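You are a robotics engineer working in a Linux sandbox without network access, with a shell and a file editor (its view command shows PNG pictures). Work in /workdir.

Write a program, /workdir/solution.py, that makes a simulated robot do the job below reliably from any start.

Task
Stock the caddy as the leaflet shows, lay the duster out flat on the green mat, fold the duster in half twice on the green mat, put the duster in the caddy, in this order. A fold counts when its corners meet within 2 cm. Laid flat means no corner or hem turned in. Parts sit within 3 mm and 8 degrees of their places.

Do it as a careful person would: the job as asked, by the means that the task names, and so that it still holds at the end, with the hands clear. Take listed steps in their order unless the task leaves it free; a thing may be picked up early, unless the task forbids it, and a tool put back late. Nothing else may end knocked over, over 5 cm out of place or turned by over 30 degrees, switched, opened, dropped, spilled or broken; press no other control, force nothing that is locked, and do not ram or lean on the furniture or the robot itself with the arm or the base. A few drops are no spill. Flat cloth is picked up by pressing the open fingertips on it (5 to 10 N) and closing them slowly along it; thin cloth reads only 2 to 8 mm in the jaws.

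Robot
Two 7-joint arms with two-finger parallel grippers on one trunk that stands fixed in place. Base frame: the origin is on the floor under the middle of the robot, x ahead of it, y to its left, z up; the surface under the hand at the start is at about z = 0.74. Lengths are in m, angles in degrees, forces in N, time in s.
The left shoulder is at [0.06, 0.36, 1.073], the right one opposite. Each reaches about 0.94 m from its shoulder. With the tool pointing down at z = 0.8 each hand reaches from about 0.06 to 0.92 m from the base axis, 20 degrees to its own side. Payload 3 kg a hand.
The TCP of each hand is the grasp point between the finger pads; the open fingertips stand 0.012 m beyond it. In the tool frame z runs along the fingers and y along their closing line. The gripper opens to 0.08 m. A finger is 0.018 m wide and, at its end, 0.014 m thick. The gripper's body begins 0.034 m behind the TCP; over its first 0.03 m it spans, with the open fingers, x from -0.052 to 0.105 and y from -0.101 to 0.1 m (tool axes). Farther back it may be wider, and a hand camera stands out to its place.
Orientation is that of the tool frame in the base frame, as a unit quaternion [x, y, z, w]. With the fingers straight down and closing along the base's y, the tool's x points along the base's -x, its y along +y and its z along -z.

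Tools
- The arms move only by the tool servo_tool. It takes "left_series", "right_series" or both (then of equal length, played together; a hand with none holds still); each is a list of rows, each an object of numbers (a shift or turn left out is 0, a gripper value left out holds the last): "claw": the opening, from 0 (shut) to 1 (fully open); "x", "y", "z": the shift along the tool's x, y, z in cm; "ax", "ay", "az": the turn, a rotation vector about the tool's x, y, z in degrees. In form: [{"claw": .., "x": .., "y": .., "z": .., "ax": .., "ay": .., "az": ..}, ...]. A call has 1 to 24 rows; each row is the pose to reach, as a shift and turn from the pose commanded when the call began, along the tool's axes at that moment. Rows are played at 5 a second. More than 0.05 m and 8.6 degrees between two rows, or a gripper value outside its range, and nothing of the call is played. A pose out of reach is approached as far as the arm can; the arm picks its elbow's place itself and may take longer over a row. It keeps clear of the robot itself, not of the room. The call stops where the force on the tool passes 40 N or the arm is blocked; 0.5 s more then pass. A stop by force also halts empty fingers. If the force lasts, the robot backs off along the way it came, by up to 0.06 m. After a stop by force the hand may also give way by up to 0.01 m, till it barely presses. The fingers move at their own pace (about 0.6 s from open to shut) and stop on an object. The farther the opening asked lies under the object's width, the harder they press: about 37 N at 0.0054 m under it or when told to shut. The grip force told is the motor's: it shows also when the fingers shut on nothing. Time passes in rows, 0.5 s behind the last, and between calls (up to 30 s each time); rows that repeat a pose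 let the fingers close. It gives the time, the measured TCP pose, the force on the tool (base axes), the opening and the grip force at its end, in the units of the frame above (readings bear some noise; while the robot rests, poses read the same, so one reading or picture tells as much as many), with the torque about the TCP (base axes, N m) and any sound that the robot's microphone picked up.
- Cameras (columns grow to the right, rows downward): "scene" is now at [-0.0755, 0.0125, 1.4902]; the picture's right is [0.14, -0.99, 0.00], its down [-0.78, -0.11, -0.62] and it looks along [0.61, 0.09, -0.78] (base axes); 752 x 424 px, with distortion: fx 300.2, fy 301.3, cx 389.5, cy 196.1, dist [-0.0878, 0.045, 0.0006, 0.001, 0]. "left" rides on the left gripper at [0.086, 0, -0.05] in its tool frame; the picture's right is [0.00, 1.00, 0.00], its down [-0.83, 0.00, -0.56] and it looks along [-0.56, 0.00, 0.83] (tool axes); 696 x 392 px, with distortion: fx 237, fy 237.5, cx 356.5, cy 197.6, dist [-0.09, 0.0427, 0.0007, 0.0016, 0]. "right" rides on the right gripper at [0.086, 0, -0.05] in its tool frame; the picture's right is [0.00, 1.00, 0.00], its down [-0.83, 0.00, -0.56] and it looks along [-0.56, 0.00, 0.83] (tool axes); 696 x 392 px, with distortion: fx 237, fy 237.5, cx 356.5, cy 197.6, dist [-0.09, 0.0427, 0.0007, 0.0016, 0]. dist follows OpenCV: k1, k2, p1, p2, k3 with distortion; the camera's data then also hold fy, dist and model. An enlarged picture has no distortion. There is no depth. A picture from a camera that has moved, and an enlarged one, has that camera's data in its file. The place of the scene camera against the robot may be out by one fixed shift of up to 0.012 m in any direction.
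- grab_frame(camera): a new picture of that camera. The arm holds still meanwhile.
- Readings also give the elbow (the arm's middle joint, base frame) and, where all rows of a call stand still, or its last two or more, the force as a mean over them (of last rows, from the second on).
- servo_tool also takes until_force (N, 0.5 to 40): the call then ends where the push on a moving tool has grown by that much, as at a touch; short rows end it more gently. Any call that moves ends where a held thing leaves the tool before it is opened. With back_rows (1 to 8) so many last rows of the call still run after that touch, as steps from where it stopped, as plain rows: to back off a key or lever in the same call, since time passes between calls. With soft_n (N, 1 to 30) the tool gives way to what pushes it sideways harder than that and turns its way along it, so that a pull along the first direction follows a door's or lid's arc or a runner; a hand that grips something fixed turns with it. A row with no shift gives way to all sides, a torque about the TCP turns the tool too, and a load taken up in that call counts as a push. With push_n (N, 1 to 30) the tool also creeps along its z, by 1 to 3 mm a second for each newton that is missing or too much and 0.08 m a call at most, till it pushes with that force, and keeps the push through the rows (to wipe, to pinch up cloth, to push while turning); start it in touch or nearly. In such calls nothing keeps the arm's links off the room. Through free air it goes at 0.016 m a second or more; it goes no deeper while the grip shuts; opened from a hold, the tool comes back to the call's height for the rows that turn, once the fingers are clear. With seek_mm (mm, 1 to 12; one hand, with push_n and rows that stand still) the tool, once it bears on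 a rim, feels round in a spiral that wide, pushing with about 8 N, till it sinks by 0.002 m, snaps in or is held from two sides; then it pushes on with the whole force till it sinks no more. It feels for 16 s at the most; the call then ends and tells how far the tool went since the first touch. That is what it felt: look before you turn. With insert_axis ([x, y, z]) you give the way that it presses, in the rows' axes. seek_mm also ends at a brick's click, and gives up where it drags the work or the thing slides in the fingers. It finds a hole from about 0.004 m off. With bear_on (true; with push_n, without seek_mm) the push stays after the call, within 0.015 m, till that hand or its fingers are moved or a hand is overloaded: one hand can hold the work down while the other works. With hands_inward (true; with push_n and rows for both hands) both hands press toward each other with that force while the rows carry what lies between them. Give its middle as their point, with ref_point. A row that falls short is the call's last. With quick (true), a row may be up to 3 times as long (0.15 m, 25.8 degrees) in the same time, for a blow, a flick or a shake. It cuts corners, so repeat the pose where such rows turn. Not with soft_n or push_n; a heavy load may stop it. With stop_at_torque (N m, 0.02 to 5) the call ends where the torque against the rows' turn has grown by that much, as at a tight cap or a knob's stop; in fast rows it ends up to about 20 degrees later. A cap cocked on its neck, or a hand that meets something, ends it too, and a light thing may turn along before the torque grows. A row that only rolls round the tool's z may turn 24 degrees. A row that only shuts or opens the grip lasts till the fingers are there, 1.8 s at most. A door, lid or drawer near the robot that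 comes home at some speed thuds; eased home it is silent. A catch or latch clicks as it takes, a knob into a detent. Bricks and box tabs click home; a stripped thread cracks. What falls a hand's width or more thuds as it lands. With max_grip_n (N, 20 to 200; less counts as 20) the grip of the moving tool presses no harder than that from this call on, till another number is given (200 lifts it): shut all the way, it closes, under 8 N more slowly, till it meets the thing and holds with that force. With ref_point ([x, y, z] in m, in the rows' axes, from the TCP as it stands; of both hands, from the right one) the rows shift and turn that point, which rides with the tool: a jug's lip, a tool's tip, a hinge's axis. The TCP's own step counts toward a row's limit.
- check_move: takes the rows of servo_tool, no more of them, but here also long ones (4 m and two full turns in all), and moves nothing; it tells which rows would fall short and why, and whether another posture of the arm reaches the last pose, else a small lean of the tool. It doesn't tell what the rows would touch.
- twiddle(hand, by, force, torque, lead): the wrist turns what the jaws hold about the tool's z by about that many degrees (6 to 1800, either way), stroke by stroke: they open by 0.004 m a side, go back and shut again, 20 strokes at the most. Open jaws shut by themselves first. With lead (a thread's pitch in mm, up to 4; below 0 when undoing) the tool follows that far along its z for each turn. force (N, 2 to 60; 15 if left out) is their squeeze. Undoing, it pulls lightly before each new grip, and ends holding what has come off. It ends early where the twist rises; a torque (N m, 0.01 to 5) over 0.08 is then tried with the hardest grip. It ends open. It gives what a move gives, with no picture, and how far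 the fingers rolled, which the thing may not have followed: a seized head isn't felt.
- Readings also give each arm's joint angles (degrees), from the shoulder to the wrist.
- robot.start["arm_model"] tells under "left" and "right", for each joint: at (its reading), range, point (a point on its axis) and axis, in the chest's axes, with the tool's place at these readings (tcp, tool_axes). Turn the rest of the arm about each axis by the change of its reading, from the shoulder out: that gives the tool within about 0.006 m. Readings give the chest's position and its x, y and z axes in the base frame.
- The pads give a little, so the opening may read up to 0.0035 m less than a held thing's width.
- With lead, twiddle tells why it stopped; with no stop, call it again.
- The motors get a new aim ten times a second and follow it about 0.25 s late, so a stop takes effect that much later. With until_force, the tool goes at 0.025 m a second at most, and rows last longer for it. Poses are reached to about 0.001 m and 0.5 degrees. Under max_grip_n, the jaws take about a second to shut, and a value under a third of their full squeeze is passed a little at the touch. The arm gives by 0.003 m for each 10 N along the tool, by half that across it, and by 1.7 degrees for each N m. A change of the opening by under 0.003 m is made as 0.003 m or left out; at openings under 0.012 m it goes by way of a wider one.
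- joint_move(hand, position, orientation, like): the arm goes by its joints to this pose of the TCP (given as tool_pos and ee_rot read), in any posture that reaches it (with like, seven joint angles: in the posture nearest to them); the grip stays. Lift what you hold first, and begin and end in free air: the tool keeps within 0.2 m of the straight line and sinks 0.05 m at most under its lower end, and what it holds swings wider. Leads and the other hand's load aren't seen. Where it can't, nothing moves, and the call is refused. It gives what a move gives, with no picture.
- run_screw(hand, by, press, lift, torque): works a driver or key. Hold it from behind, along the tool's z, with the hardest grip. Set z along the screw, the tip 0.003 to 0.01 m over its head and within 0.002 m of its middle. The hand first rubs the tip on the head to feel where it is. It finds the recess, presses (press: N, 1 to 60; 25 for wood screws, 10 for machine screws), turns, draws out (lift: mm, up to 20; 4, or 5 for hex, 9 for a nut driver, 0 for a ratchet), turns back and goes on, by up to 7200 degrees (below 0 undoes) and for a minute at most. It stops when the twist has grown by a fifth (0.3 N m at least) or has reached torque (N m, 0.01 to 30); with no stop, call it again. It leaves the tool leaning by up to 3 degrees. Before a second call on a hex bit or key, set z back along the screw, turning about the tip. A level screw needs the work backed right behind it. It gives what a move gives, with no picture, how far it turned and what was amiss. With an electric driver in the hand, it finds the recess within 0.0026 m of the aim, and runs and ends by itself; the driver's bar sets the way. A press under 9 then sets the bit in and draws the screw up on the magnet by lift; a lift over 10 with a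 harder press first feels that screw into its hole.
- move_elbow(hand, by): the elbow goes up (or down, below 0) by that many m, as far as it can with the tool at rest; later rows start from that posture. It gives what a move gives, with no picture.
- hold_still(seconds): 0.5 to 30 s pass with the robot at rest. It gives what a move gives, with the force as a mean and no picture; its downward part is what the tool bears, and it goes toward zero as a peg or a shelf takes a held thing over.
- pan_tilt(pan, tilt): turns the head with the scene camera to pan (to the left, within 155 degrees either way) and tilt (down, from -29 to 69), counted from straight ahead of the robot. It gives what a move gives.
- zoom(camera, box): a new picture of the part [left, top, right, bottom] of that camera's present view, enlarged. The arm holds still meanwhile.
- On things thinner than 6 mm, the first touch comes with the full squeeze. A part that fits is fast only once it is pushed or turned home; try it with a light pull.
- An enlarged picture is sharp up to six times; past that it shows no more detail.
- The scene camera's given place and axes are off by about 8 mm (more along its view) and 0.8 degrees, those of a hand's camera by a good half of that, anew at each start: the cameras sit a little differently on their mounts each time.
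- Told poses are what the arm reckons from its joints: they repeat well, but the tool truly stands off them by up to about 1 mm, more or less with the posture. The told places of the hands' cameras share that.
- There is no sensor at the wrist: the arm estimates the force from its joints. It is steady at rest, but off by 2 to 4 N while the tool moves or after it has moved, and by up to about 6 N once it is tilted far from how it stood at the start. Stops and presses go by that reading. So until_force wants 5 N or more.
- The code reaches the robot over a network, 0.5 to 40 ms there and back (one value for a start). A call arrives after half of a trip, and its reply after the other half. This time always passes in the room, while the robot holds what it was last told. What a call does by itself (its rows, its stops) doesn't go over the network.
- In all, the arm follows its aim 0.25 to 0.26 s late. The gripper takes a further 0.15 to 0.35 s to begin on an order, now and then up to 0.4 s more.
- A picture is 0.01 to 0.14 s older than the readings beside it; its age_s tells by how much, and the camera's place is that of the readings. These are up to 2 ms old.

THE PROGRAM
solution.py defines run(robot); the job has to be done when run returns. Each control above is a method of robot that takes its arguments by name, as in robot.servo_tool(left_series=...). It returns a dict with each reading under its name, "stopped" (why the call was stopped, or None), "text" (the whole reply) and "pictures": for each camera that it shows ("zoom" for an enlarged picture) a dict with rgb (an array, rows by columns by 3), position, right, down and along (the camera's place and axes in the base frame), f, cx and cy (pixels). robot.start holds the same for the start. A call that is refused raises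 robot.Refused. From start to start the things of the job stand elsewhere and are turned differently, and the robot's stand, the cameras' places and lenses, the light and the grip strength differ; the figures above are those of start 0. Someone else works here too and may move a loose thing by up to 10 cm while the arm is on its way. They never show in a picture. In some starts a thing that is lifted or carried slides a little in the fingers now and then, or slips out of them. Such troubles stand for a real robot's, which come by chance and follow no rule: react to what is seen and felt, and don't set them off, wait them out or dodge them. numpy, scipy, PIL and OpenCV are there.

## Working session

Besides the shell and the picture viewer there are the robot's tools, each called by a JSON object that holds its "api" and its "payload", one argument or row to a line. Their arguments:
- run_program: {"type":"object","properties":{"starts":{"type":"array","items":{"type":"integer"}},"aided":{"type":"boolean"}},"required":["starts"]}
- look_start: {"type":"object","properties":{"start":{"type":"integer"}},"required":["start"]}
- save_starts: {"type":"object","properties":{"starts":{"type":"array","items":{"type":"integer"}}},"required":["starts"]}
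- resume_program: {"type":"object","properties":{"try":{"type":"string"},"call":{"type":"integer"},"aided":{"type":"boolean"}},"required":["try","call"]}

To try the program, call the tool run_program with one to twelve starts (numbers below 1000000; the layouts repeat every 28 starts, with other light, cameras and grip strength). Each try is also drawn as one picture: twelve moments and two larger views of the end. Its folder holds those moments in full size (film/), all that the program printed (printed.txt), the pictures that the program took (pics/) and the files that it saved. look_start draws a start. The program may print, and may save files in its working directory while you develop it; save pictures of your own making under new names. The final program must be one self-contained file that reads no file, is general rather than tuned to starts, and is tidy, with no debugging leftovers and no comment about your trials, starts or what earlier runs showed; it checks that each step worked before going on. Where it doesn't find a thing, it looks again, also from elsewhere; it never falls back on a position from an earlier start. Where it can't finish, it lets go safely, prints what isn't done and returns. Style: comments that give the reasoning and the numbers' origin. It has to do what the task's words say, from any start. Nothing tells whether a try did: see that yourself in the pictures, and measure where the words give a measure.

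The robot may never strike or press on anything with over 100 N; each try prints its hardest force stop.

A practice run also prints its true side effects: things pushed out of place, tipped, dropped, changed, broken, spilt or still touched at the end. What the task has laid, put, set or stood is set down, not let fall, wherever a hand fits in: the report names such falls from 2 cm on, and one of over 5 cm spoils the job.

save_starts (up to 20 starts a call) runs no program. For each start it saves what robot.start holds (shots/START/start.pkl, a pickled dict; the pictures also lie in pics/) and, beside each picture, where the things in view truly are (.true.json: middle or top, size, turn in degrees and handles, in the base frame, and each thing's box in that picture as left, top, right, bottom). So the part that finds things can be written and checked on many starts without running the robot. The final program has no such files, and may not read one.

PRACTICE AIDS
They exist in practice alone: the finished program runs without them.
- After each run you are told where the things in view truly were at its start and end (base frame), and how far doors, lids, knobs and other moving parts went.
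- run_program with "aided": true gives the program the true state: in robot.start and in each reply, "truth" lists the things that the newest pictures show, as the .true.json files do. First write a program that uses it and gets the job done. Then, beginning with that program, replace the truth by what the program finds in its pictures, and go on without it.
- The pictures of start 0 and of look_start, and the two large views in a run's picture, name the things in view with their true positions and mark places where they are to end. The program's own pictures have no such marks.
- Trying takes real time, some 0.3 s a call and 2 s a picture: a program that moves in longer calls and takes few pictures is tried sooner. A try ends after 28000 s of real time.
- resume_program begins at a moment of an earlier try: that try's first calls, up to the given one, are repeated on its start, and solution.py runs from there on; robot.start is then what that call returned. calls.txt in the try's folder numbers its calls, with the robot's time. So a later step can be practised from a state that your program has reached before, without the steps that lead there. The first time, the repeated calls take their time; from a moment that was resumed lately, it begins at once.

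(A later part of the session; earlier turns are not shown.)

```bash
cd /workdir && cat src/30_arm.py
```

```text
# -------------------------------------------------------------------------------------- arms

def hand_points(opening):
    """Points on the outside of the gripper in the tool frame, close enough to meet a thin tube.

    The body is 0.064 thick; only its plug and the camera stand out to the told limits."""
    body = itertools.product(np.linspace(-0.032, 0.032, 6), np.linspace(-0.101, 0.101, 17), [-0.034])
    shoulders = itertools.product([-0.032, 0.032], np.linspace(-0.101, 0.101, 5), [-0.1])
    plug = itertools.product([-0.052], [-0.03, 0.0, 0.03], [-0.045, -0.1])
    camera = itertools.product([0.05, 0.065, 0.08, 0.093, 0.105], [-0.024, -0.008, 0.008, 0.024], [-0.034])
    profile = [(0, TIP), (0.007, TIP), (0.014, TIP), (0.014, -0.004), (0.021, -0.015), (0.028, -0.025)]
    fingers = [(x, s * (opening / 2 + y), z) for x in (-0.009, 0, 0.009) for s in (-1, 1) for y, z in profile]
    return np.array([*body, *shoulders, *plug, *camera, (0.112, 0, -0.07), *fingers])


class Arm:
    """Kinematics of one arm from robot.start["arm_model"], for many postures at once."""

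    # Balls that fill the hand and the wrist: x, y, z in the tool frame, and the radius.
    HAND_BALLS = np.array([[0, 0, -0.012, 0.026], [0.086, 0, -0.055, 0.028], [-0.035, 0, -0.075, 0.02]]
                          + [[0, y, -0.066, 0.036] for y in (-0.07, -0.035, 0, 0.035, 0.07)]
                          + [[0, 0, -0.13, 0.05], [0, 0, -0.185, 0.055], [0, 0, -0.24, 0.055]])
    RADII = np.r_[HAND_BALLS[:, 3], 0.075, 0.07, 0.065, 0.065, 0.08, 0.07, 0.07, 0.08]

    def __init__(self, model, origin, axes):
        self.zero = np.radians(model["at"])
        self.low, self.high = np.radians(model["range"]).T
        self.points = np.array(model["point"]) @ axes.T + origin
        self.axes = np.array([unit(axes @ a) for a in model["axis"]])
        self.tcp = axes @ model["tcp"] + origin
        self.tool = Rotation.from_matrix(axes @ np.transpose(model["tool_axes"])).as_matrix()
        self.shoulder = self.points[0]

    def forward(self, q):
        """TCP, tool axes, and the point and axis of each joint."""
        turn, shift = np.tile(np.eye(3), (len(q), 1, 1)), np.zeros((len(q), 3))
        points, axes = np.zeros((2, len(q), 7, 3))
        for i in range(7):
            points[:, i], axes[:, i] = turn @ self.points[i] + shift, turn @ self.axes[i]
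            cross, by = np.cross(np.eye(3), self.axes[i]), (q[:, i] - self.zero[i])[:, None, None]
            turn = turn @ (np.eye(3) + np.sin(by) * cross + (1 - np.cos(by)) * (cross @ cross))
            shift = points[:, i] - turn @ self.points[i]
        return turn @ self.tcp + shift, turn @ self.tool, points, axes

    def guess(self, p, R):
        """The elbow-up posture, swung towards p and rolled towards R."""
        q = np.tile(np.radians([0.0, 15, 0, 125, 0, 40, 0]), (len(p), 1))
        tcp, tool, _, axes = (a[0] for a in self.forward(q[:1]))
        out = p - self.shoulder
        swing = wrap(np.degrees(np.arctan2(out[:, 1], out[:, 0])) - heading(tcp - self.shoulder))
        roll = np.degrees(np.arctan2(R[:, 1, 1], R[:, 0, 1])) - heading(tool[:, 1]) - swing
        middle = np.degrees(self.low[6] + self.high[6]) / 2
        q[:, 0] = np.radians(swing * np.sign(axes[0, 2]))
        q[:, 6] = np.radians(middle + wrap(roll * np.sign(axes[6, 2]) - middle))
        return q

    def solve(self, p, R, q, steps=12):
        """Postures near q that bring the tool to p and R, and by how much they miss.

        Damped least squares; the spare freedom keeps the elbow upright, as the robot does."""
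        for _ in range(steps):
            q = np.clip(q, self.low, self.high)
            tcp, tool, points, axes = self.forward(q)
            miss = np.c_[p - tcp, 0.3 * Rotation.from_matrix(R @ tool.transpose(0, 2, 1)).as_rotvec()]
            J = np.concatenate([np.cross(axes, tcp[:, None] - points), 0.3 * axes], 2).transpose(0, 2, 1)
            wish = -0.3 * q * [0, 0, 1, 0, 0, 0, 0]
            step = np.linalg.solve(J @ J.transpose(0, 2, 1) + 3e-4 * np.eye(6), miss[..., None] - J @ wish[..., None])
            step = (J.transpose(0, 2, 1) @ step)[..., 0] + wish
            q = q + step / np.maximum(1, np.abs(step).max(1) / 0.4)[:, None]
        return np.clip(q, self.low, self.high), np.linalg.norm(miss, axis=1)

    def strain(self, q):
        """0 in the free range; 1 for each joint at its limit or for an elbow all but straight."""
        low = np.where(np.arange(7) == 3, np.radians(30), self.low)
        room = np.degrees(np.minimum(q - low, self.high - q)) / [15, 15, 15, 9, 15, 15, 20]
        return (np.maximum(0, 1 - room) ** 2).sum(-1)

    def balls(self, q):
        """Centres of the balls that fill the arm, from the fingers up to the shoulder."""
        tcp, tool, points, _ = self.forward(q)
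        shoulder, upper, elbow, wrist = points[:, 0], points[:, 2], points[:, 3], points[:, 5]
        links = [wrist + (elbow - wrist) * f for f in (0, 0.25, 0.5, 0.75, 1)]
        links += [shoulder + (upper - shoulder) * f for f in (0.8, 0.4, 0)]
        return np.concatenate([tcp[:, None] + self.HAND_BALLS[:, :3] @ tool.transpose(0, 2, 1), np.stack(links, 1)], 1)


def arms_apart(balls, others):
    """The gap between two arms for each pair of postures."""
    gaps = np.linalg.norm(balls[:, :, None] - others[:, None], axis=-1) - Arm.RADII[:, None] - Arm.RADII
    return gaps.min((1, 2))


def other(hand):
    return HANDS[hand == "left"]


class Rig:
    """The robot as seen from the table: readings, pictures, planning and moves."""

    def __init__(self, robot):
        self.robot, self.last = robot, robot.start
        self.mounts = {hand: np.zeros(6) for hand in HANDS}   # each camera's shift and turn off its told place
        self.greys = {camera: np.full(3, 140.0) for camera in HANDS + ("scene",)}
        self.loads = {hand: np.zeros((0, 3)) for hand in HANDS}   # points of what a hand holds, in its frame
        self.solids = {}
        self.set_frame(np.array([0, 0, TABLE_HEIGHT]), np.eye(3))

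    def set_frame(self, origin, axes):
        self.origin, self.axes = origin, axes
        start = self.robot.start
        chest = axes.T @ (start["chest position"] - origin), axes.T @ np.transpose(start["chest axes"])
        self.arms = {hand: Arm(start["arm_model"][hand], *chest) for hand in HANDS}

    def shift_frame(self, shift, turn):
        self.set_frame(self.origin + self.axes @ shift, self.axes @ spin(turn))

    def call(self, name, **arguments):
        try:
            reply = getattr(self.robot, name)(**arguments)
        except self.robot.Refused as refusal:
            return {"stopped": "refused: %s" % refusal}
        if "left_tool_pos" in reply:
            self.last = reply
        return reply

    # Readings and pictures.

    def pose(self, hand):
        return (self.axes.T @ (self.last[hand + "_tool_pos"] - self.origin),
                self.axes.T @ Rotation.from_quat(self.last[hand + "_ee_rot"]).as_matrix())

    def joints(self, hand):
        return np.radians(self.last[hand + "_joint angles"])[None]

    def opening(self, hand):
        return self.last[hand + "_width"]

    def force(self, hand):
        return self.axes.T @ self.last[hand + "_ft_force"]

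    def view(self, camera, picture):
        position = self.axes.T @ (picture["position"] - self.origin)
        axes = self.axes.T @ np.stack([picture[k] for k in ("right", "down", "along")], 1)
        if camera in HANDS:
            mount = self.mounts[camera]
            position, axes = position + axes @ mount[:3], axes @ Rotation.from_rotvec(mount[3:]).as_matrix()
        return View(camera, picture, position, axes, self.greys[camera], self.opening(camera) if camera in HANDS else 0)

    def look(self, camera):
        return self.view(camera, self.call("grab_frame", camera=camera)["pictures"][camera])

    def zoom(self, view, points):
        """An enlargement of the part of `view` that holds these points."""
        uv = view.pixels(np.reshape(points, (-1, 3)))[0]
        size = np.array(view.rgb.shape[1::-1])
        low = np.clip(uv.min(0), 0, size - 20)
        box = np.r_[low, np.clip(uv.max(0), low + 20, size)]
        return self.view(view.camera, self.call("zoom", camera=view.camera, box=box.tolist())["pictures"]["zoom"])

    # Planning.

    def clearance(self, hand, q, opening, ignore=()):
        """For each posture, the smallest gap between this arm and the things in the room."""
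        arm = self.arms[hand]
        tcp, tool = arm.forward(q)[:2]
        points = tcp[:, None] + np.r_[hand_points(opening), self.loads[hand]] @ tool.transpose(0, 2, 1)
        balls = arm.balls(q)[:, 8:-3]
        gap = np.full(len(q), 0.1)
        for name, solid in self.solids.items():
            if name not in ignore:
                gap = np.minimum(gap, (solid.distance(balls) - arm.RADII[8:-3]).min(1))
                near = solid.distance(tcp) < 0.2
                gap[near] = np.minimum(gap[near], solid.distance(points[near]).min(1))
        return gap

    def weigh(self, hand, paths, opening=FULL_OPENING, ignore=(), start=None):
        """Cost and postures of each path (a list of poses); a cost over 10 rules a path out.

        The cost rises to 5.5 as joints near their limits, and to 10 as a gap shrinks from 25 mm to nil."""
        arm = self.arms[hand]
        P, R = (np.array([[pose[i] for pose in path] for path in paths]) for i in (0, 1))
        q = arm.guess(P[:, 0], R[:, 0]) if start is None else np.repeat(start, len(P), 0)
        postures, cost = [], np.zeros(len(P))
        for k in range(P.shape[1]):
            q, miss = arm.solve(P[:, k], R[:, k], q, 12 if k else 25)
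            tight = np.maximum(0, 1 - self.clearance(hand, q, opening, ignore) / 0.025)
            cost = np.maximum(cost, 5.5 * np.tanh(1.3 * arm.strain(q)) + 3000 * np.maximum(0, miss - 0.001) + 10 * tight ** 2)
            postures.append(q)
        return cost, np.stack(postures, 1)

    def effort(self, hand, q):
        """A small cost for how far the joints have to go to these postures."""
        return 0.2 * np.abs(q - self.joints(hand)).max(-1)

    # Moves.

    def play(self, tracks, **options):
        """Send rows of (position, axes, opening or None) for one hand or both; None unless stopped."""
        for first in range(0, max(map(len, tracks.values())), ROWS):
            series = {}
            for hand, track in tracks.items():
                p0, R0 = self.pose(hand)
                if length(track[first][0] - p0) > 0.049 or angle_between(track[first][1], R0) > 8.4:
                    return "the %s arm has fallen short" % hand
                series[hand + "_series"] = rows = []
                for p, R, opening in track[first:first + ROWS]:
                    step = np.r_[100 * R0.T @ (p - p0), Rotation.from_matrix(R0.T @ R).as_rotvec(degrees=True)]
                    rows.append(dict(zip(("x", "y", "z", "ax", "ay", "az"), step.tolist())))
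                    if opening is not None:
                        rows[-1]["claw"] = float(np.clip(opening / FULL_OPENING, 0, 1))
            stopped = self.call("servo_tool", **series, **options)["stopped"]
            if stopped:
                return stopped
        return None

    def glide(self, paths, speed=0.2, opening=None, ease=2, rest=0, **options):
        """Go through the poses of each hand's path in step, gathering speed over `ease` rows."""
        paths = {hand: [self.pose(hand)] + list(path) for hand, path in paths.items()}
        spans = np.max([[max(length(b[0] - a[0]) / min(speed / 5, ROW_SHIFT), angle_between(a[1], b[1]) / ROW_TURN, 1e-3)
                         for a, b in zip(path, path[1:])] for path in paths.values()], 0)
        marks = np.r_[0, np.cumsum(spans)]
        count = math.ceil(marks[-1]) + 2 * (ease - 1)
        pace = np.minimum(ease, np.minimum(np.arange(1, count + 1), np.arange(count, 0, -1)))
        times = np.minimum(np.cumsum(pace) / pace.sum(), 1) * marks[-1]
        times = np.r_[times, [marks[-1]] * rest]
        tracks = {}
        for hand, path in paths.items():
            positions = np.stack([np.interp(times, marks, [p[i] for p, _ in path]) for i in range(3)], 1)
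            axes = Slerp(marks, Rotation.from_matrix([R for _, R in path]))(times).as_matrix()
            tracks[hand] = [(p, R, opening) for p, R in zip(positions, axes)]
        return self.play(tracks, **options)

    def route(self, hand, goal, posture, floor=0.0, opening=FULL_OPENING):
        """Poses that lead to the goal over everything in the way, and their smallest gap.

        The hand rises, crosses as the joints would (which keeps the wrist's roll in range and the
        hand off its own shoulder) and comes down. The lowest crossing with room to spare is taken;
        if there is none, as along the wall, the hand is drawn in towards its shoulder on the way."""
        arm, (p, R), best = self.arms[hand], self.pose(hand), None
        others = self.arms[other(hand)].balls(self.joints(other(hand)))
        for pull, height in itertools.product((0, 0.08, 0.16), floor + np.array([0, 0.03, 0.06, 0.1, 0.14, 0.19, 0.24, 0.3, 0.36])):
            ends = np.array([at(p, max(p[2], height)), at(goal[0], max(goal[0][2], height))])
            q = arm.solve(ends, np.array([R, goal[1]]), np.r_[self.joints(hand), posture[None]])[0]
            share = np.linspace(0, 1, 13)[:, None]
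            q = q[0] + (q[1] - q[0]) * share
            tcp, tool = arm.forward(q)[:2]
            tcp += pull * np.minimum(1, 4 * np.minimum(share, 1 - share)) * unit(arm.shoulder - ends.mean(0))
            tcp[:, 2] = ends[0, 2] + (ends[1, 2] - ends[0, 2]) * share[:, 0]
            q, miss = arm.solve(tcp, tool, q, 6)
            gaps = np.minimum(self.clearance(hand, q, opening), arms_apart(arm.balls(q), others))
            gap = (gaps - 3 * miss).min()
            if best is None or gap > best[1] + 0.003:
                best = list(zip(tcp, tool)) + [goal], gap
            if gap > 0.025:
                break
        return best

    def travel(self, hand, goal, posture=None, floor=0.0, opening=None, speed=0.22):
        """Bring the tool to the goal through free air; the other arm makes way if it has to."""
        if posture is None:
            posture = self.weigh(hand, [[goal]])[1][0, 0]
        for attempt in range(3):
            span = max(self.opening(hand), opening or 0)
            path, gap = self.route(hand, goal, posture, floor, span)
            if (gap < 0.015 or attempt) and not self.parked(other(hand)) and not len(self.loads[other(hand)]):
                self.park(other(hand))
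                path = self.route(hand, goal, posture, floor, span)[0]
            if "left the tool" in (self.glide({hand: path}, speed, opening) or ""):
                return False
            if self.reached(hand, goal):
                return True
        return False

    def reached(self, hand, goal, within=0.005):
        p, R = self.pose(hand)
        return length(p - goal[0]) < within and angle_between(R, goal[1]) < 3

    def parking(self, hand):
        """A pose out to the arm's own side, higher than the leaflets, the tallest things about, and
        far enough out for the upper arm to lean forward: upright, the shoulder's joints may swap roles."""
        swing = heading(self.axes[0]) + (60 if hand == "left" else -60)
        return at(self.arms[hand].shoulder[:2] + 0.62 * way(swing), 0.32), downward(swing + 180)

    def parked(self, hand):
        return length(self.pose(hand)[0] - self.parking(hand)[0]) < 0.03

    def park(self, hand):
        goal = self.parking(hand)
        for attempt in range(3):
            if self.parked(hand):
                break
            if attempt:
                # The robot stalls an arm that is too near the other one, till the hands part.
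                (p, R), (q, S) = self.pose(hand), self.pose(other(hand))
                away = at(0.04 * unit((p - q)[:2]), 0.02)
                self.glide({hand: [(p + away, R)], other(hand): [(q + away * [-1, -1, 1], S)]}, 0.1)
            posture = self.weigh(hand, [[goal]])[1][0, 0]
            self.glide({hand: self.route(hand, goal, posture, opening=self.opening(hand))[0]}, 0.22)
            self.straighten(hand, 0.6)

    def straighten(self, hand, within):
        """Set the elbow upright again, as the plans have it, if it has wandered and there is room."""
        q = self.joints(hand)
        upright = self.weigh(hand, [[self.pose(hand)]])[1][0]
        between = q + (upright - q) * np.linspace(0, 1, 9)[:, None]
        if np.abs(upright - q).max() > within and self.clearance(hand, between, self.opening(hand)).min() > 0.04:
            self.call("joint_move", hand=hand, position=self.last[hand + "_tool_pos"], orientation=self.last[hand + "_ee_rot"],
                      like=np.degrees(upright[0]).tolist())

    def set_opening(self, hands, opening, rows=4):
        """The fingers begin up to 0.75 s late, so the pose is repeated till they are there."""
        rows = [{"claw": float(opening / FULL_OPENING)}] * rows
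        return self.call("servo_tool", **{hand + "_series": rows for hand in hands})["stopped"]


def vantage(target, distance, side, lean):
    """The tool's pose from which its camera has the target in the middle of its free field.

    That field runs from the picture's top (-6 degrees off the tool's z) to the fingers (50)."""
    R = downward(side, lean)
    sight = R @ [-math.sin(math.radians(22)), 0, math.cos(math.radians(22))]
    return np.asarray(target) - distance * sight - R @ CAMERA, R


def look_from(rig, hands, target, distance, sides=range(0, 360, 15), leans=(22, 10, 0), opening=None):
    """Look at the target from the first of the leans that comes easily to one of these hands."""
    options = []
    for hand in hands:
        poses = [vantage(target, distance, side, lean) for lean in leans for side in sides]
        cost, q = rig.weigh(hand, [[pose] for pose in poses])
        cost += rig.effort(hand, q[:, 0]) + 0.8 * np.repeat(np.arange(len(leans)), len(sides))
        i = np.argmin(cost)
        options.append((cost[i], hand, poses[i], q[i, 0]))
    _, hand, pose, posture = min(options, key=lambda option: option[0])
    rig.park(other(hand))
    rig.travel(hand, pose, posture, opening=opening)
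    return rig.look(hand)
```

```bash
cd /workdir && for f in dbg k0 kc k9 k10 k8; do echo "#### $f"; cat dev/$f.py; done; cat dev/variants.txt; cat dev/zv.py dev/cm.py dev/sum.py; ls runs | tail -40
```

```text
#### dbg

# ======================================================================= development only
import pickle, time
np.set_printoptions(precision=4, suppress=True, linewidth=200)
LOG = open("log.txt", "w", buffering=1)
T0 = time.time()
def log(*a): print(*a, file=LOG)
_call = Rig.call
def call(self, name, **k):
    r = _call(self, name, **k)
    self.n = getattr(self, "n", 0) + 1
    if r.get("truth"): self.truth = r["truth"]
    if r.get("stopped") or "short" in r.get("text", ""):
        log("   call", self.n, name, "|", " ".join(l for l in r.get("text", r["stopped"]).split("\n") if not l.startswith(("left_", "right_", "t:", "chest", "head", "left joints", "right joints", "stops so")))[:150], [(h, (self.pose(h)[0] * 1000).round().tolist(), self.force(h).round().tolist()) for h in HANDS if h + "_series" in k])
    return r
Rig.call = call
VIEWS = []
_view = Rig.view
def view(self, camera, picture):
    v = _view(self, camera, picture)
    VIEWS.append(dict(camera=camera, picture=picture, origin=self.origin.copy(), axes=self.axes.copy(), mounts=dict(self.mounts), grey=self.greys[camera],
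                      truth=getattr(self, "truth", None), last={k: x for k, x in self.last.items() if k not in ("pictures", "truth", "text")}, tag=getattr(self, "tag", "")))
    return v
Rig.view = view
def dump(): pickle.dump(VIEWS, open("views.pkl", "wb"))
def thing(rig, n):
    for t in getattr(rig, "truth", None) or []:
        if t["name"] == n: return t
def T(rig, p): return (np.array(p) - rig.origin) @ rig.axes
def corners(rig): return T(rig, thing(rig, "duster")["own_corners"])
def gaps(rig, tag):
    t = thing(rig, "duster")
    if t is None: return log(tag, "no truth")
    K = corners(rig); log(tag, "open", t["lies_open"], "top %.3f" % (t["top_z"] - .74), (K * 1000).round().astype(int).tolist(), "gaps", [int(1000 * length(K[i] - K[j])) for i in range(4) for j in range(i)])
def state(rig, h, tag=""):
    L = rig.last; log(tag, "t", L["t"], "real %.0f" % (time.time() - T0), h, rig.pose(h)[0], "F", rig.force(h).round(1), "w", L[h + "_width"], "g", L[h + "_grip_force"], "q", L[h + "_joint angles"])
def resumed(robot, start):
    s0 = pickle.load(open("/workdir/shots/%d/start.pkl" % (start % 28), "rb"))
    if "arm_model" not in robot.start:
        r = robot.hold_still(seconds=0.5)
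        class Wrap:
            def __getattr__(s, n): return getattr(robot, n)
        w = Wrap(); w.start = dict(r, arm_model=s0["arm_model"], pictures=s0["pictures"]); return w
    return robot
#### k0
# cloth-only development: the caddy is not stocked, but the planner treats it as stocked
SHOTS = []
def tile(im, tag):
    s = min(300 / im.shape[1], 300 / im.shape[0]); im = cv2.resize(im, None, fx=s, fy=s, interpolation=cv2.INTER_AREA)
    cv2.putText(im, tag, (3, 14), 0, .45, (0, 0, 0), 3); cv2.putText(im, tag, (3, 14), 0, .45, (0, 255, 255), 1); SHOTS.append(im)
    cv2.imwrite("t%02d.jpg" % len(SHOTS), im); return im
def marks(im, P, col, r=2, text=None):
    for k, p in enumerate(P):
        u = (int((0.25 - (p[1] - CEN[1]) ) * 600), int((0.25 - (p[0] - CEN[0])) * 600)); cv2.circle(im, u, r, col, -1 if r < 4 else 1)
        if text: cv2.putText(im, str(k), (u[0] + 4, u[1] - 3), 0, .4, col, 1)
CEN = [0.06, 0.0]
_shape_in = shape_in
LAST = {}
def shape_in(view, *a):
    LAST["view"] = view; return _shape_in(view, *a)
_look = Duster.look
def look(self, expected):
    rig = self.rig; rig.tag = "top"; s = _look(self, expected); rig.tag = ""; VIEWS[-1]["held"] = self.held
    CEN[:] = [0.05, 0.0] if s.middle[1] < 0.2 and s.middle[0] < 0.2 else s.middle
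    rgb, seen = LAST["view"].colours(level_grid(CEN, 0.25, 0.004, 1 / 600)); im = np.ascontiguousarray((rgb * seen[..., None]).astype(np.uint8)[::-1, ::-1, ::-1])
    t = thing(rig, "duster"); LAST["K"] = corners(rig) if t else None
    if t: marks(im, corners(rig), (255, 0, 0), 2, True)
    log("%6.1f" % rig.last["t"], "call", rig.n, "LOOK area %.3f" % (s.area / SIDE ** 2), "mid", (s.middle * 1000).round(), "sides", (s.lengths * 1000).round(), "short", (s.shortfalls * 1000).round(), "real %.0f" % (time.time() - T0))
    gaps(rig, "        truth")
    LAST["im"] = tile(im, "%d c%d a%.2f o%s" % (len(SHOTS) + 1, rig.n, s.area / SIDE ** 2, t and t["lies_open"])); return s
Duster.look = look
_take = Duster.take
def take(self, grips, hands):
    for g, (h, _, _) in zip(grips, hands): marks(LAST["im"], [g.point], (0, 0, 255) if h == "right" else (0, 255, 0), 5)
    cv2.imwrite("t%02d.jpg" % len(SHOTS), LAST["im"])
    r = _take(self, grips, hands); rig = self.rig
    log("%6.1f" % rig.last["t"], "call", rig.n, "take", r, [(h, (g.point * 1000).round().tolist(), "slide" if g.slide else "tip", round(rig.opening(h) * 1000, 1)) for g, (h, _, _) in zip(grips, hands)]); return r
Duster.take = take
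_pl = Duster.plan_lay
def pl(self, grips, outcome, span):
    t = time.process_time(); r = _pl(self, grips, outcome, span)
    if r[0] < 1e9 or len(grips) == 2: log("        plan", len(grips), "span %.3f->%.3f" % (length(grips[0].point - grips[-1].point), span), "KITE" if outcome is KITE else "TRI" if outcome is TRIANGLE else "SQUARE", "cost %.1f" % r[0], r[1] and (r[1][0], r[1][2].round(3).tolist(), round(float(r[1][3]), 1)), "cpu %.1f" % (time.process_time() - t))
    return r
Duster.plan_lay = pl
_pf = Duster.plan_fold
def pf(self, *a):
    r = _pf(self, *a); log("        plan fold cost %.1f" % r[0], [(h, (path[0][0][:2]*1000).round().tolist(), (path[-1][0][:2]*1000).round().tolist()) for h, path, _ in r[2]]); return r
Duster.plan_fold = pf
_lg = Duster.let_go
def lg(self, strokes, *a):
    log("        let go", "span %.3f" % length(self.rig.pose("left")[0] - self.rig.pose("right")[0]) if len(strokes) == 2 else "", [(h, round(self.rig.opening(h) * 1000, 1), (self.rig.pose(h)[0] * 1000).round().tolist()) for h in strokes]); return _lg(self, strokes, *a)
Duster.let_go = lg
_pinch = Duster.pinch
def pinch(self, hand, grip, low):
    r = _pinch(self, hand, grip, low); rig = self.rig
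    log("        pinch", hand, r, "w %.1f z %.1f" % (1000 * rig.opening(hand), 1000 * rig.pose(hand)[0][2]), "F", rig.force(hand).round(), "open %.0f" % (1000 * grip.opening)); return r
Duster.pinch = pinch
def cloth_setup(robot):
    rig = Rig(robot); find_table(rig)
    hand = min(HANDS, key=lambda h: length(rig.arms[h].shoulder[:2] - [0.05, 0.33])); rig.park(other(hand))
    views = calibrate(rig, hand, True); log("fine", rig.origin, heading(rig.axes[:, 0]), rig.mounts[hand])
    s = Stocking(rig, hand); s.seated = list(PARTS); s.set_caddy(caddy_in(views) or Caddy([0.01, 0.306], 0)); v = look_from(rig, [hand], [0.15, 0.3, 0], 0.42); lf = leaflet_in(views + [v]); log("leaflet", lf and lf.centre); rig.solids["leaflet"] = lf or rig.solids["leaflet"]
    rig.solids["unseen"] = block([0.15, 0.47], [0.2, 0.56], 0.1)
    rig.park(hand); calibrate(rig, other(hand), False); log("second", rig.mounts[other(hand)])
    pickle.dump(dict(origin=rig.origin, axes=rig.axes, mounts=rig.mounts, greys=rig.greys, caddy=(s.caddy.middle, s.caddy.turn), leaflet=vars(rig.solids['leaflet']), hand=hand, start={k: v for k, v in robot.start.items() if k != "pictures"}), open("setup.pkl", "wb"))
    return rig, s
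def cloth_resume(robot, run):
    d = pickle.load(open("/workdir/runs/%s/setup.pkl" % run, "rb")); r = robot.hold_still(seconds=0.5)
    class Wrap:
        def __getattr__(s, n): return getattr(robot, n)
    w = Wrap(); w.start = dict(r, arm_model=d["start"]["arm_model"]); rig = Rig(w); rig.n = 1
    rig.set_frame(d["origin"], d["axes"]); rig.mounts, rig.greys = d["mounts"], d["greys"]; keep_out(rig)
    s = Stocking(rig, d["hand"]); s.seated = list(PARTS); s.set_caddy(Caddy(*d["caddy"])); rig.solids["unseen"] = block([0.15, 0.47], [0.2, 0.56], 0.1)
    rig.solids["leaflet"] = Solid(**d["leaflet"]); pickle.dump(d, open("setup.pkl", "wb"))
    return rig, s

_c3 = Rig.call
def c3(self, name, **k):
    r = _c3(self, name, **k)
    if "meet the other arm" in r.get("text", ""): log("        model gap %.3f" % arms_apart(*(self.arms[h].balls(self.joints(h)) for h in HANDS))[0], [((self.pose(h)[0] * 1000).round().tolist(), self.last[h + "_joint angles"]) for h in HANDS])
    return r
Rig.call = c3
_tips = Shape.tips
def tips(self, held):
    out = _tips(self, held); K = LAST.get("K")
    if K is not None: log("        tips", [((t.point * 1000).round().astype(int).tolist(), round(float(t.chance), 2), "c%d:%d" % (np.argmin(np.linalg.norm(K[:, :2] - t.point, axis=1)), 1000 * np.linalg.norm(K[:, :2] - t.point, axis=1).min())) for t in sorted(out, key=lambda t: -t.chance)[:5]])
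    return out
Shape.tips = tips
#### kc
CL = []
def closeup(rig, hand, tag, wide=0.05):
    v = rig.look(hand); p, R = rig.pose(hand)
    z = rig.zoom(v, [p + R @ [x, y, h] for x in (-0.03, 0.03) for y in (-wide, wide) for h in (-0.012, 0.016)])
    im = np.ascontiguousarray(z.rgb.astype(np.uint8)[:, :, ::-1]); im = cv2.resize(im, (400, 260), interpolation=cv2.INTER_AREA)
    cv2.putText(im, tag, (3, 14), 0, .45, (0, 0, 0), 3); cv2.putText(im, tag, (3, 14), 0, .45, (0, 255, 255), 1); CL.append(im); cv2.imwrite("c%02d.jpg" % len(CL), im)
def both(rig, tag, hands=HANDS):
    for h in hands: closeup(rig, h, h[0] + " " + tag + " w%.1f z%.1f" % (1000 * rig.opening(h), 1000 * rig.pose(h)[0][2]))
    gaps(rig, "   " + tag + " " + str([(rig.pose(h)[0] * 1000).round().astype(int).tolist() for h in hands]))
def far_grips(d, hold=HOLD, inset=INSET, tilt=1.5):
    shape = d.shape; sides = shape.sides(); k = int(np.argmax([(shape.corners[i] + shape.corners[i - 3])[0] for i in range(4)])); along = unit(sides[k])
    return [hem_grip(shape.nearest(shape.corners[i] + sign * inset * along), leftward(along), hold, tilt) for i, sign in ((k, 1), (k - 3, -1))]
#### k9
_sm = Duster.smooth
def sm(self, k):
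    log("        smooth", k, (self.shape.corners[k] * 1000).round()); return _sm(self, k)
Duster.smooth = sm
def run(robot):
    try:
        rig, s = cloth_setup(robot); d = Duster(rig, s); d.look([0.28, -0.02])
        d.lay_flat(); log("FLAT", rig.n)
        if d.fold_first() or d.fold_first():
            log("FOLD1", rig.n, d.folds[0])
            if d.fold_second() or d.fold_second():
                log("FOLD2", rig.n, d.folds[1]); d.iron(); log("IRON", rig.n); d.stow(); log("STOWED", rig.n)
    except Unfinished as e: log("UNFINISHED", e); print(e)
    finally: dump(); log("real %.0f" % (time.time() - T0))
#### k10
import os
def variant():
    for i in range(1000):
        try: os.mkdir("/workdir/ctr/%d" % i); return i
        except FileExistsError: pass
def far_k(d): return int(np.argmax(d.shape.middles[:, 0]))
def test_lay(d, zr=0.0185, hold=0.026, inset=0.024, opening=0.03, stroke=0.037, zs=0.0185, tilt=0, flat=0.045, slack=0.0, drag=0.05):
    """far hem -> laid towards -x, by hand-made rows"""
    global INSET
    rig = d.rig; INSET = inset; grips = d.hem_grips(far_k(d), hold); inward = grips[0].inward
    hang = SIDE - hold; end = -(SIDE / 2 - hold - 0.6 * (zr - 0.0185)) * np.array([1, 0]) + [0.015, 0.012]; span = length(grips[0].point - grips[1].point) + 0.004 - slack
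    turn = wrap(180 - heading(inward)); sides_ = [np.sign(g.point[1] - d.shape.middle[1]) for g in grips]
    prof = [(hang + drag, 0.15), (hang + drag, 0.29), (hang + drag, hang + 0.03), (hang + drag - 0.04, hang), (flat, zr + 0.018), (flat * 0.45, zr), (0, zr)]
    if not flat: prof = prof[:4] + [(0, zr)]
    option = [stations(g, [(end + [b, s * span / 2], z, turn) for b, z in prof]) for g, s in zip(grips, sides_)]
    cost, picks = d.rate([option]); hands = picks[0]; log("cost", cost)
    if not d.take(grips, hands): return d.look([0, 0])
    paths = {h: p for h, p, _ in hands}
    if tilt:
        for h, p in paths.items():
            for i in range(5, len(p)): p[i] = (p[i][0], spin(-tilt, [0, 1, 0]) @ p[i][1])
    d.carry({h: p[1:3] for h, p in paths.items()}, 0.15, ease=4, rest=4); d.carry({h: p[3:] for h, p in paths.items()}, 0.11, ease=3)
    closeup(rig, "left", "end", 0.07); gaps(rig, "        held"); rig.set_opening(HANDS, opening); closeup(rig, "left", "open", 0.07); gaps(rig, "        open")
    ends = {h: (at(p[-1][0] + [-stroke, 0, 0], zs), p[-1][1]) for h, p in paths.items()}
    rig.glide({h: [e, (e[0] + 0.03 * UP, e[1])] for h, e in ends.items()}, 0.06, ease=1); rig.glide({h: [(at(e[0], 0.12), paths[h][2][1])] for h, e in ends.items()}, 0.15)
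    d.look([0, 0])
def run(robot):
    try:
        V = variant(); line = open("/workdir/dev/variants.txt").read().split("\n")[V]; log("VARIANT", V, line); print("variant", V)
        rig, s = cloth_resume(robot, line.split("|")[0]); d = Duster(rig, s); d.look([0, 0.0])
        exec(line.split("|")[1])
    except Unfinished as e: log("UNFINISHED", e); print(e)
    finally: dump(); log("real %.0f" % (time.time() - T0))
#### k8
import os
def variant():
    for i in range(1000):
        try: os.mkdir("/workdir/ctr/%d" % i); return i
        except FileExistsError: pass
_lg2 = Duster.let_go
def lg2(self, strokes, *a):
    if CLOSE and len(strokes) == 1:
        hand = next(iter(strokes)); closeup(self.rig, hand, "end", 0.09); gaps(self.rig, "        held")
        self.rig.set_opening(strokes, a[0] if a else 0.03); closeup(self.rig, hand, "open", 0.09); gaps(self.rig, "        open")
    return _lg2(self, strokes, *a)
Duster.let_go = lg2
CLOSE = False
def iron(d, z, back=0.014):
    rig, shape = d.rig, d.shape; k = shape.facing(d.folds[-1]); point = shape.middles[k] + back * leftward(unit(shape.sides[k]))
    costs, picks = d.rate([[[(*point, h, heading(shape.sides[k]) + 90) for h in (0.09, z)]]]); (hand, path, q), = picks[0]
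    rig.travel(hand, path[0], q, opening=0.002); rig.glide({hand: [(path[1][0] + 0.015 * UP, path[1][1])]}, 0.15); rig.glide({hand: [path[1]]}, 0.03, ease=1); log("iron F", rig.force(hand), rig.pose(hand)[0])
    p, R = path[1]; rig.play({hand: [(p, R, 0.01 * i) for i in (1, 2, 3, 4, 5, 6, 7, 8, 8, 8, 8)]}); closeup(rig, hand, "iron", 0.09)
    rig.glide({hand: [(p + 0.1 * UP, R)]}, 0.1); d.look(shape.middle)

def run(robot):
    try:
        V = variant(); rig, s = cloth_resume(robot, "032_start14"); d = Duster(rig, s); d.look([-0.06, 0.02]); d.folds = [way(168)]
        line = open("/workdir/dev/variants.txt").read().split("\n")[V]; log("VARIANT", V, line); print("variant", V)
        TUNE.update(eval("dict(%s)" % line))
        if d.fold_second():
            if TUNE['iron']: iron(d, TUNE['iron'])
            if TUNE.get('stow'): d.stow()
    except Unfinished as e: log("UNFINISHED", e); print(e)
    finally: dump(); log("real %.0f" % (time.time() - T0))
047_start20|test_lay(d, zr=0.04, flat=0, opening=0.06, stroke=0.05, zs=0.035); test_lay(d, zr=0.03, opening=0.05, stroke=0.045, zs=0.025)
047_start20|test_lay(d, zr=0.06, flat=0, opening=0.06, stroke=0.06, zs=0.045); test_lay(d, zr=0.045, flat=0, tilt=30, opening=0.04, stroke=0.04, zs=0.05)
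047_start20|test_lay(d, zr=0.035, flat=0, hold=0.038, opening=0.06, stroke=0.06, zs=0.03); test_lay(d, zr=0.0185, hold=0.038, stroke=0.05)
exec(open('/workdir/dev/offline.py').read())
# enlarged top views (with true corners) of the LOOKs of some runs: zv.py size first:last run...
W=int(sys.argv[1]); sl=slice(*[int(x) if x else None for x in sys.argv[2].split(':')]); ims=[]; rows=[]
for run in sys.argv[3:]:
    V=[d for d in load(run) if 'held' in d][sl]; row=[]
    for d in V:
        t=[t for t in d['truth'] or [] if t['name']=='duster']; v=mkview(d)
        K=(np.array(t[0]['own_corners'])-d['origin'])@d['axes']; c=(np.array(t[0].get('middle') or t[0].get('center') or t[0].get('centre'))-d['origin'])@d['axes']; h=0.17 if t[0]['lies_open']>0.33 else 0.11
        im=bgr(v.colours(level_grid(c[:2],h,0.006,2*h/W))[0][::-1,::-1])[:W,:W].copy()
        for i,k in enumerate(K): 
            u=(int((h-(k[1]-c[1]))/(2*h)*W),int((h-(k[0]-c[0]))/(2*h)*W)); cv2.circle(im,u,2,(255,0,0),-1); cv2.putText(im,str(i),(u[0]+3,u[1]-3),0,.35,(255,0,0),1)
        g=sorted(int(1000*length(K[i]-K[j])) for i in range(4) for j in range(i))
        row.append(label(im,'%s %.2f %s'%(run[9:],t[0]['lies_open'],g[:2] if t[0]['lies_open']>0.33 else g[-1])))
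    rows.append(row)
n=max(map(len,rows)); per=max(1,1700//(W*n))
sheet([r[i] if i<len(r) else np.zeros((W,W,3),np.uint8) for r in rows for i in range(n)],n*per)
import sys,glob,cv2,numpy as np
fs=sorted(glob.glob('/workdir/runs/%s/c[0-9][0-9].jpg'%sys.argv[1])); c=int(sys.argv[2]); 
if len(sys.argv)>3: fs=eval('fs['+sys.argv[3]+']')
ims=[cv2.imread(f) for f in fs]
while len(ims)%c: ims.append(0*ims[0])
cv2.imwrite('/workdir/view/m.png',np.vstack([np.hstack(ims[i:i+c]) for i in range(0,len(ims),c)]))
import sys,glob,re
# one line per op
for f in sorted(glob.glob('/workdir/runs/%s_start*/log.txt'%sys.argv[1]),key=lambda f:int(re.search(r'start(\d+)',f)[1])):
    out=[]; op=''
    for l in open(f):
        if m:=re.search(r'plan \d span.* (KITE|TRI|SQUARE)',l): op=m[1][0]
        if 'plan fold' in l: op='F'
        if m:=re.search(r'take (True|False) (.*)',l): op+=('' if m[1]=='True' else '-miss')+('j' if any(e[3]>5 for e in eval(m[2])) else '')
        if 'smooth' in l: op='sm'
        if m:=re.search(r'LOOK area (\S+).*sides \[(.*?)\] short \[(.*?)\]',l):
            a=float(m[1]); out.append('%s %.2f'%(op,a)+(' L%d s%s'%(min(map(float,m[2].split())),','.join(x[:-1] for x in m[3].split())) if a>0.9 else '')); op=''
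        if m:=re.search(r'truth open (\S+)',l): out[-1]+=' (%s)'%m[1][1:] if float(m[1])>0.85 else ''
        if re.match('FLAT|FOLD|IRON|STOW|UNF',l): out.append(l.split()[0])
    print(re.search(r'start(\d+)',f)[1],':',' | '.join(out))
033_start14
034_start14
035_start1
035_start10
035_start11
035_start12
035_start13
035_start15
035_start16
035_start3
035_start5
035_start6
035_start7
035_start9
036_start14
037_start14
038_start14
039_start14
040_start14
041_start14
042_start14
043_start14
044_start14
045_start14
046_start14
047_start0
047_start1
047_start11
047_start14
047_start15
047_start2
047_start20
047_start23
047_start4
047_start5
047_start7
047_start9
048_start20
049_start20
050_start20
```

View /workdir/view/m.png

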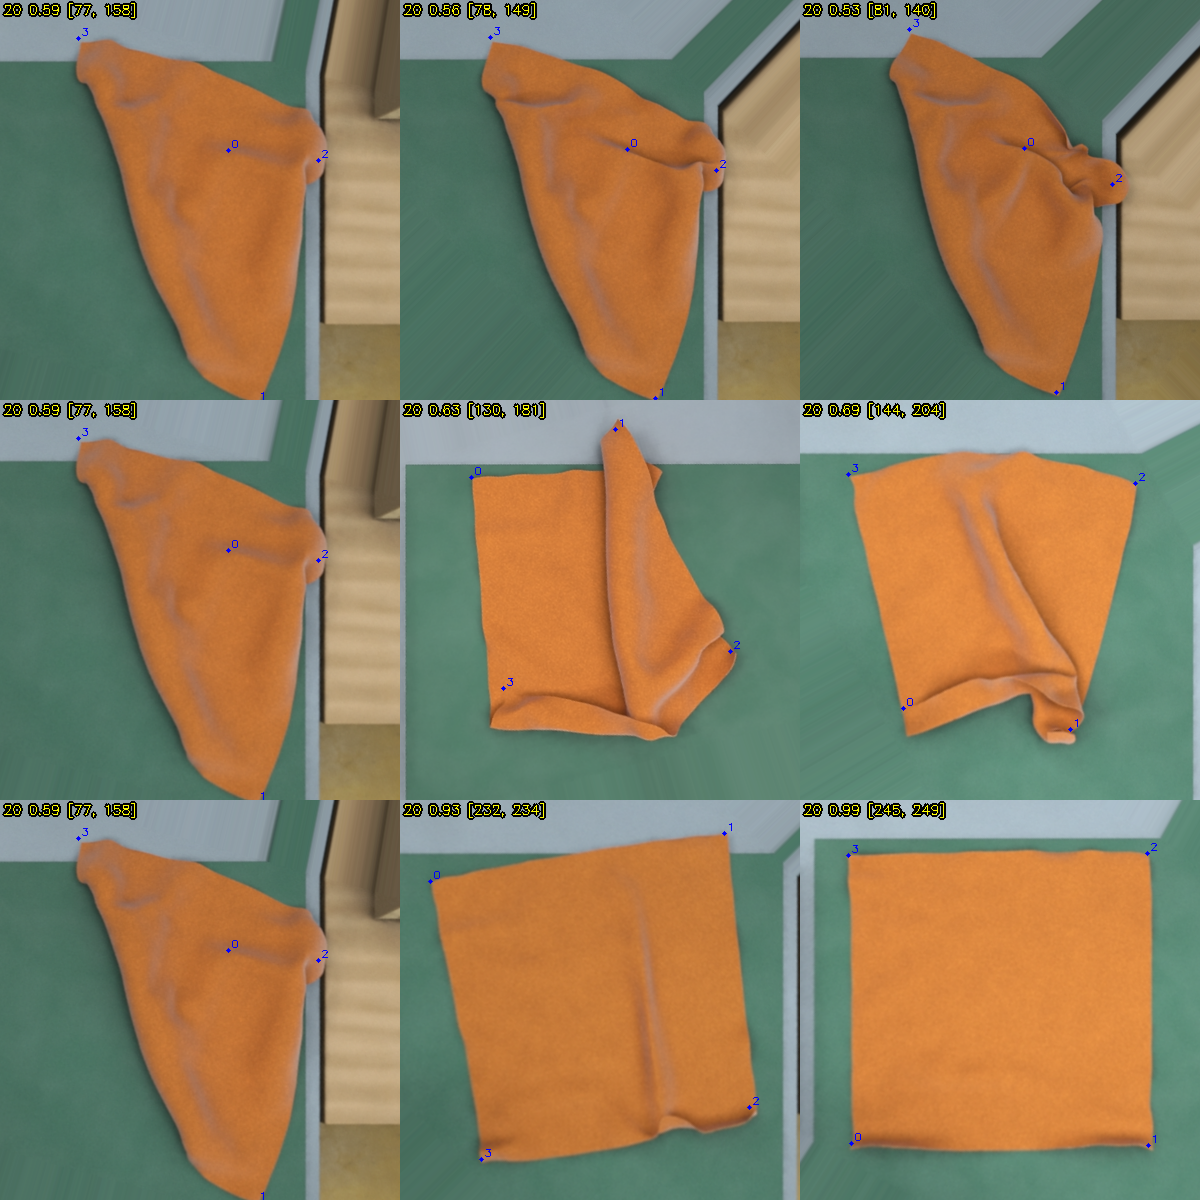

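```bash
cd /workdir && cat runs/047_start20/log.txt | cut -c1-220; head -5 runs/047_start20/calls.txt; awk '{print}' runs/047_start20/calls.txt | sed -n 95,125p | cut -c1-140
```

```text
fine [0.4367 0.117  0.74  ] 0.03181617514822672 [-0.0047 -0.0027 -0.0003  0.0012  0.0011 -0.003 ]
leaflet [0.3448 0.29   0.1232]
second [ 0.0009 -0.0008 -0.001  -0.0081 -0.0072  0.0033]
  53.1 call 30 LOOK area 0.339 mid [303. -36.] sides [200. 113. 163. 145.] short [13. 21. 28. 23.] real 65
        truth open 0.33 top 0.058 [[214, 12, 4], [186, -63, 7], [379, -37, 2], [273, 49, 3]] gaps [80, 172, 194, 69, 141, 136]
        tips [([274, 48], 0.33, 'c3:1'), ([187, -63], 0.31, 'c1:0'), ([408, -68], 0.27, 'c2:41'), ([214, 6], 0.15, 'c0:5'), ([201, -13], 0.11, 'c0:28')]
        plan 1 span 0.000->0.000 KITE cost 0.0 (180, [0.02, -0.02], 0.3) cpu 2.2
        pinch left True w 1.8 z 14.8 F [1. 0. 6.] open 31
  84.3 call 39 take True [('left', [210.0, -61.0], 'slide', 1.8)]
        let go  [('left', 1.8, [-129.0, -20.0, 21.0])]
 104.0 call 48 LOOK area 0.537 mid [ 32. -22.] sides [178. 198. 292. 219.] short [ 4. 42.  2. 29.] real 176
        truth open 0.52 top 0.036 [[99, -13, 3], [-149, -20, 8], [64, -21, 12], [177, -60, 5]] gaps [248, 37, 213, 91, 328, 119]
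        tips [([178, -60], 0.98, 'c3:0'), ([-150, -10], 0.89, 'c1:10'), ([96, 73], 0.18, 'c0:85'), ([30, -100], 0.11, 'c2:85')]
        plan 2 span 0.287->0.323 TRI cost 0.1 (60, [0.06, -0.02], 1.5) cpu 3.9
   call 51 joint_move | refused: it found no way there; nothing moved []
        pinch right True w 1.4 z 15.5 F [-1.  0.  6.] open 31
        pinch left True w 2.2 z 16.0 F [ 2. -2.  3.] open 31
 135.9 call 61 take True [('right', [155.0, -54.0], 'slide', 1.4), ('left', [-130.0, -20.0], 'slide', 2.2)]
        let go span 0.311 [('right', 1.4, [238.0, -21.0, 21.0]), ('left', 2.2, [-32.0, 134.0, 20.0])]
 164.5 call 72 LOOK area 0.542 mid [65. 30.] sides [312. 215. 216. 281.] short [ 2. 59. 19. 43.] real 297
        truth open 0.52 top 0.029 [[33, -58, 3], [-46, 157, 19], [0, -73, 3], [240, -9, 7]] gaps [229, 36, 235, 212, 330, 248]
        tips [([240, -9], 0.93, 'c3:0'), ([0, -73], 0.92, 'c2:0'), ([-41, 167], 0.84, 'c1:10'), ([229, 20], 0.47, 'c3:31')]
        plan 2 span 0.216->0.323 SQUARE cost 4.8 (180, [0.027, 0.018], 0.8) cpu 5.0
        pinch right True w 1.3 z 15.5 F [-1. -0.  3.] open 31
        pinch left True w 1.6 z 13.8 F [ 0. -1.  5.] open 31
 212.1 call 88 take True [('right', [10.0, -53.0], 'slide', 1.3), ('left', [220.0, 1.0], 'slide', 1.6)]
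   call 91 servo_tool | stopped in row 7 (left hand): the force on the tool changed by as much as was asked; the commanded pose now lies on the row's line, as far along as th [('left', [202.0, 136.0, 310.0], [-0.0, -4.0,
        let go span 0.221 [('right', 1.1, [-72.0, -92.0, 19.0]), ('left', 1.6, [-72.0, 128.0, 19.0])]
 245.7 call 101 LOOK area 1.019 mid [41. 26.] sides [253. 257. 244. 255.] short [2. 5. 0. 7.] real 437
        truth open 0.97 top 0.014 [[157, 161, 3], [169, -90, 12], [-79, -100, 11], [-95, 137, 3]] gaps [251, 351, 248, 253, 348, 237]
        plan 2 span 0.208->0.210 SQUARE cost 4.0 (180, [0.018, 0.009], 0.7) cpu 4.2
        pinch right True w 6.7 z 16.7 F [2. 0. 5.] open 34
        pinch left True w 1.4 z 15.5 F [ 0. -1.  5.] open 34
 279.4 call 111 take True [('right', [146.0, -75.0], 'slide', 6.7), ('left', [133.0, 133.0], 'slide', 1.4)]
        let go span 0.210 [('right', 1.6, [-81.0, -96.0, 20.0]), ('left', 1.4, [-81.0, 115.0, 17.0])]
 312.0 call 123 LOOK area 1.040 mid [34. 13.] sides [254. 257. 254. 255.] short [1. 3. 8. 0.] real 539
        truth open 0.98 top 0.011 [[-93, 140, 3], [-92, -113, 6], [161, -108, 3], [161, 137, 3]] gaps [253, 354, 253, 254, 355, 244]
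        plan 2 span 0.210->0.210 SQUARE cost 1.0 (174, [0.009, 0.018], 1.5) cpu 4.2
        pinch right True w 1.8 z 15.4 F [ 1. -0.  3.] open 34
        pinch left True w 2.0 z 15.2 F [-1. -1.  6.] open 34
 360.4 call 139 take True [('right', [133.0, -91.0], 'slide', 1.8), ('left', [134.0, 120.0], 'slide', 2.0)]
        let go span 0.210 [('right', 1.8, [-100.0, -74.0, 18.0]), ('left', 2.0, [-78.0, 134.0, 19.0])]
 392.9 call 151 LOOK area 1.042 mid [14. 17.] sides [255. 255. 258. 256.] short [2. 3. 1. 7.] real 631
        truth open 0.98 top 0.015 [[154, 132, 3], [128, -122, 3], [-118, -93, 14], [-95, 154, 12]] gaps [255, 353, 247, 250, 354, 248]
FLAT 151
        plan fold cost 1.3 [('right', [122.0, -100.0], [-97.0, -74.0]), ('left', [142.0, 106.0], [-80.0, 133.0])]
        pinch right True w 2.0 z 15.4 F [1. 1. 3.] open 34
        pinch left True w 1.8 z 15.5 F [-1.  1.  6.] open 34
 421.7 call 163 take True [('right', [105.0, -98.0], 'slide', 2.0), ('left', [125.0, 108.0], 'slide', 1.8)]
        let go span 0.207 [('right', 2.0, [-97.0, -73.0, 19.0]), ('left', 1.8, [-80.0, 134.0, 18.0])]
 447.9 call 173 LOOK area 0.524 mid [-52.  25.] sides [127. 259. 127. 258.] short [1. 2. 2. 3.] real 710
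        truth open 0.5 top 0.017 [[-94, 159, 15], [-117, -94, 17], [-123, -94, 12], [-99, 155, 11]] gaps [254, 254, 7, 7, 249, 250]
FOLD1 173 [-0.9951  0.0985]
        plan fold cost 1.9 [('right', [-41.0, 141.0], [-65.0, -75.0])]
        pinch right True w 2.3 z 15.4 F [1. 0. 3.] open 42
 463.2 call 179 take True [('right', [-43.0, 120.0], 'slide', 2.3)]
        let go  [('right', 2.3, [-65.0, -75.0, 23.0])]
 474.7 call 186 LOOK area 0.271 mid [-58. -42.] sides [130. 129. 134. 130.] short [0. 6. 1. 5.] real 763
        truth open 0.26 top 0.027 [[-128, -95, 14], [-123, -95, 12], [-124, -93, 11], [-124, -81, 27]] gaps [5, 5, 2, 19, 20, 20]
FOLD2 186 [-0.0873 -0.9962]
 501.8 call 198 LOOK area 0.270 mid [-58. -40.] sides [132. 129. 131. 129.] short [2. 4. 1. 3.] real 795
        truth open 0.26 top 0.017 [[-129, -95, 13], [-124, -96, 11], [-124, -93, 10], [-129, -83, 13]] gaps [5, 6, 3, 11, 14, 11]
IRON 198
        pinch left True w 9.0 z 16.9 F [1. 2. 8.] open 34
 515.2 call 204 take True [('left', [-54.0, -2.0], 'slide', 9.0)]
        let go  [('left', 8.5, [-16.0, 346.0, 28.0])]
 530.0 call 212 LOOK area 0.276 mid [-15. 295.] sides [134. 128. 130. 133.] short [2. 2. 0. 3.] real 850
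        truth open 0.26 top 0.023 [[-76, 231, 17], [-73, 231, 14], [-74, 232, 12], [-78, 246, 17]] gaps [4, 5, 2, 15, 16, 15]
STOWED 212
real 850
1 6.2 s servo_tool
2 7.7 s servo_tool
3 10.4 s joint_move
4 14.4 s servo_tool
5 14.4 s grab_frame
95 239.5 s servo_tool
96 240.2 s servo_tool
97 243.0 s joint_move
98 245.7 s servo_tool
99 245.7 s grab_frame
100 245.8 s zoom
101 252.8 s servo_tool
102 257.4 s servo_tool
103 258.7 s servo_tool
104 259.8 s servo_tool
105 261.1 s servo_tool
106 270.7 s servo_tool
107 271.8 s servo_tool
108 273.2 s servo_tool
109 278.3 s servo_tool
110 279.4 s servo_tool
111 284.2 s servo_tool
112 285.1 s servo_tool
113 290.4 s servo_tool
114 292.3 s servo_tool
115 294.5 s servo_tool
116 298.6 s servo_tool
117 304.0 s servo_tool
118 305.1 s servo_tool
119 309.3 s joint_move
120 312.0 s servo_tool
121 312.1 s grab_frame
122 312.1 s zoom
123 319.3 s servo_tool
124 323.9 s servo_tool
125 329.4 s servo_tool
```

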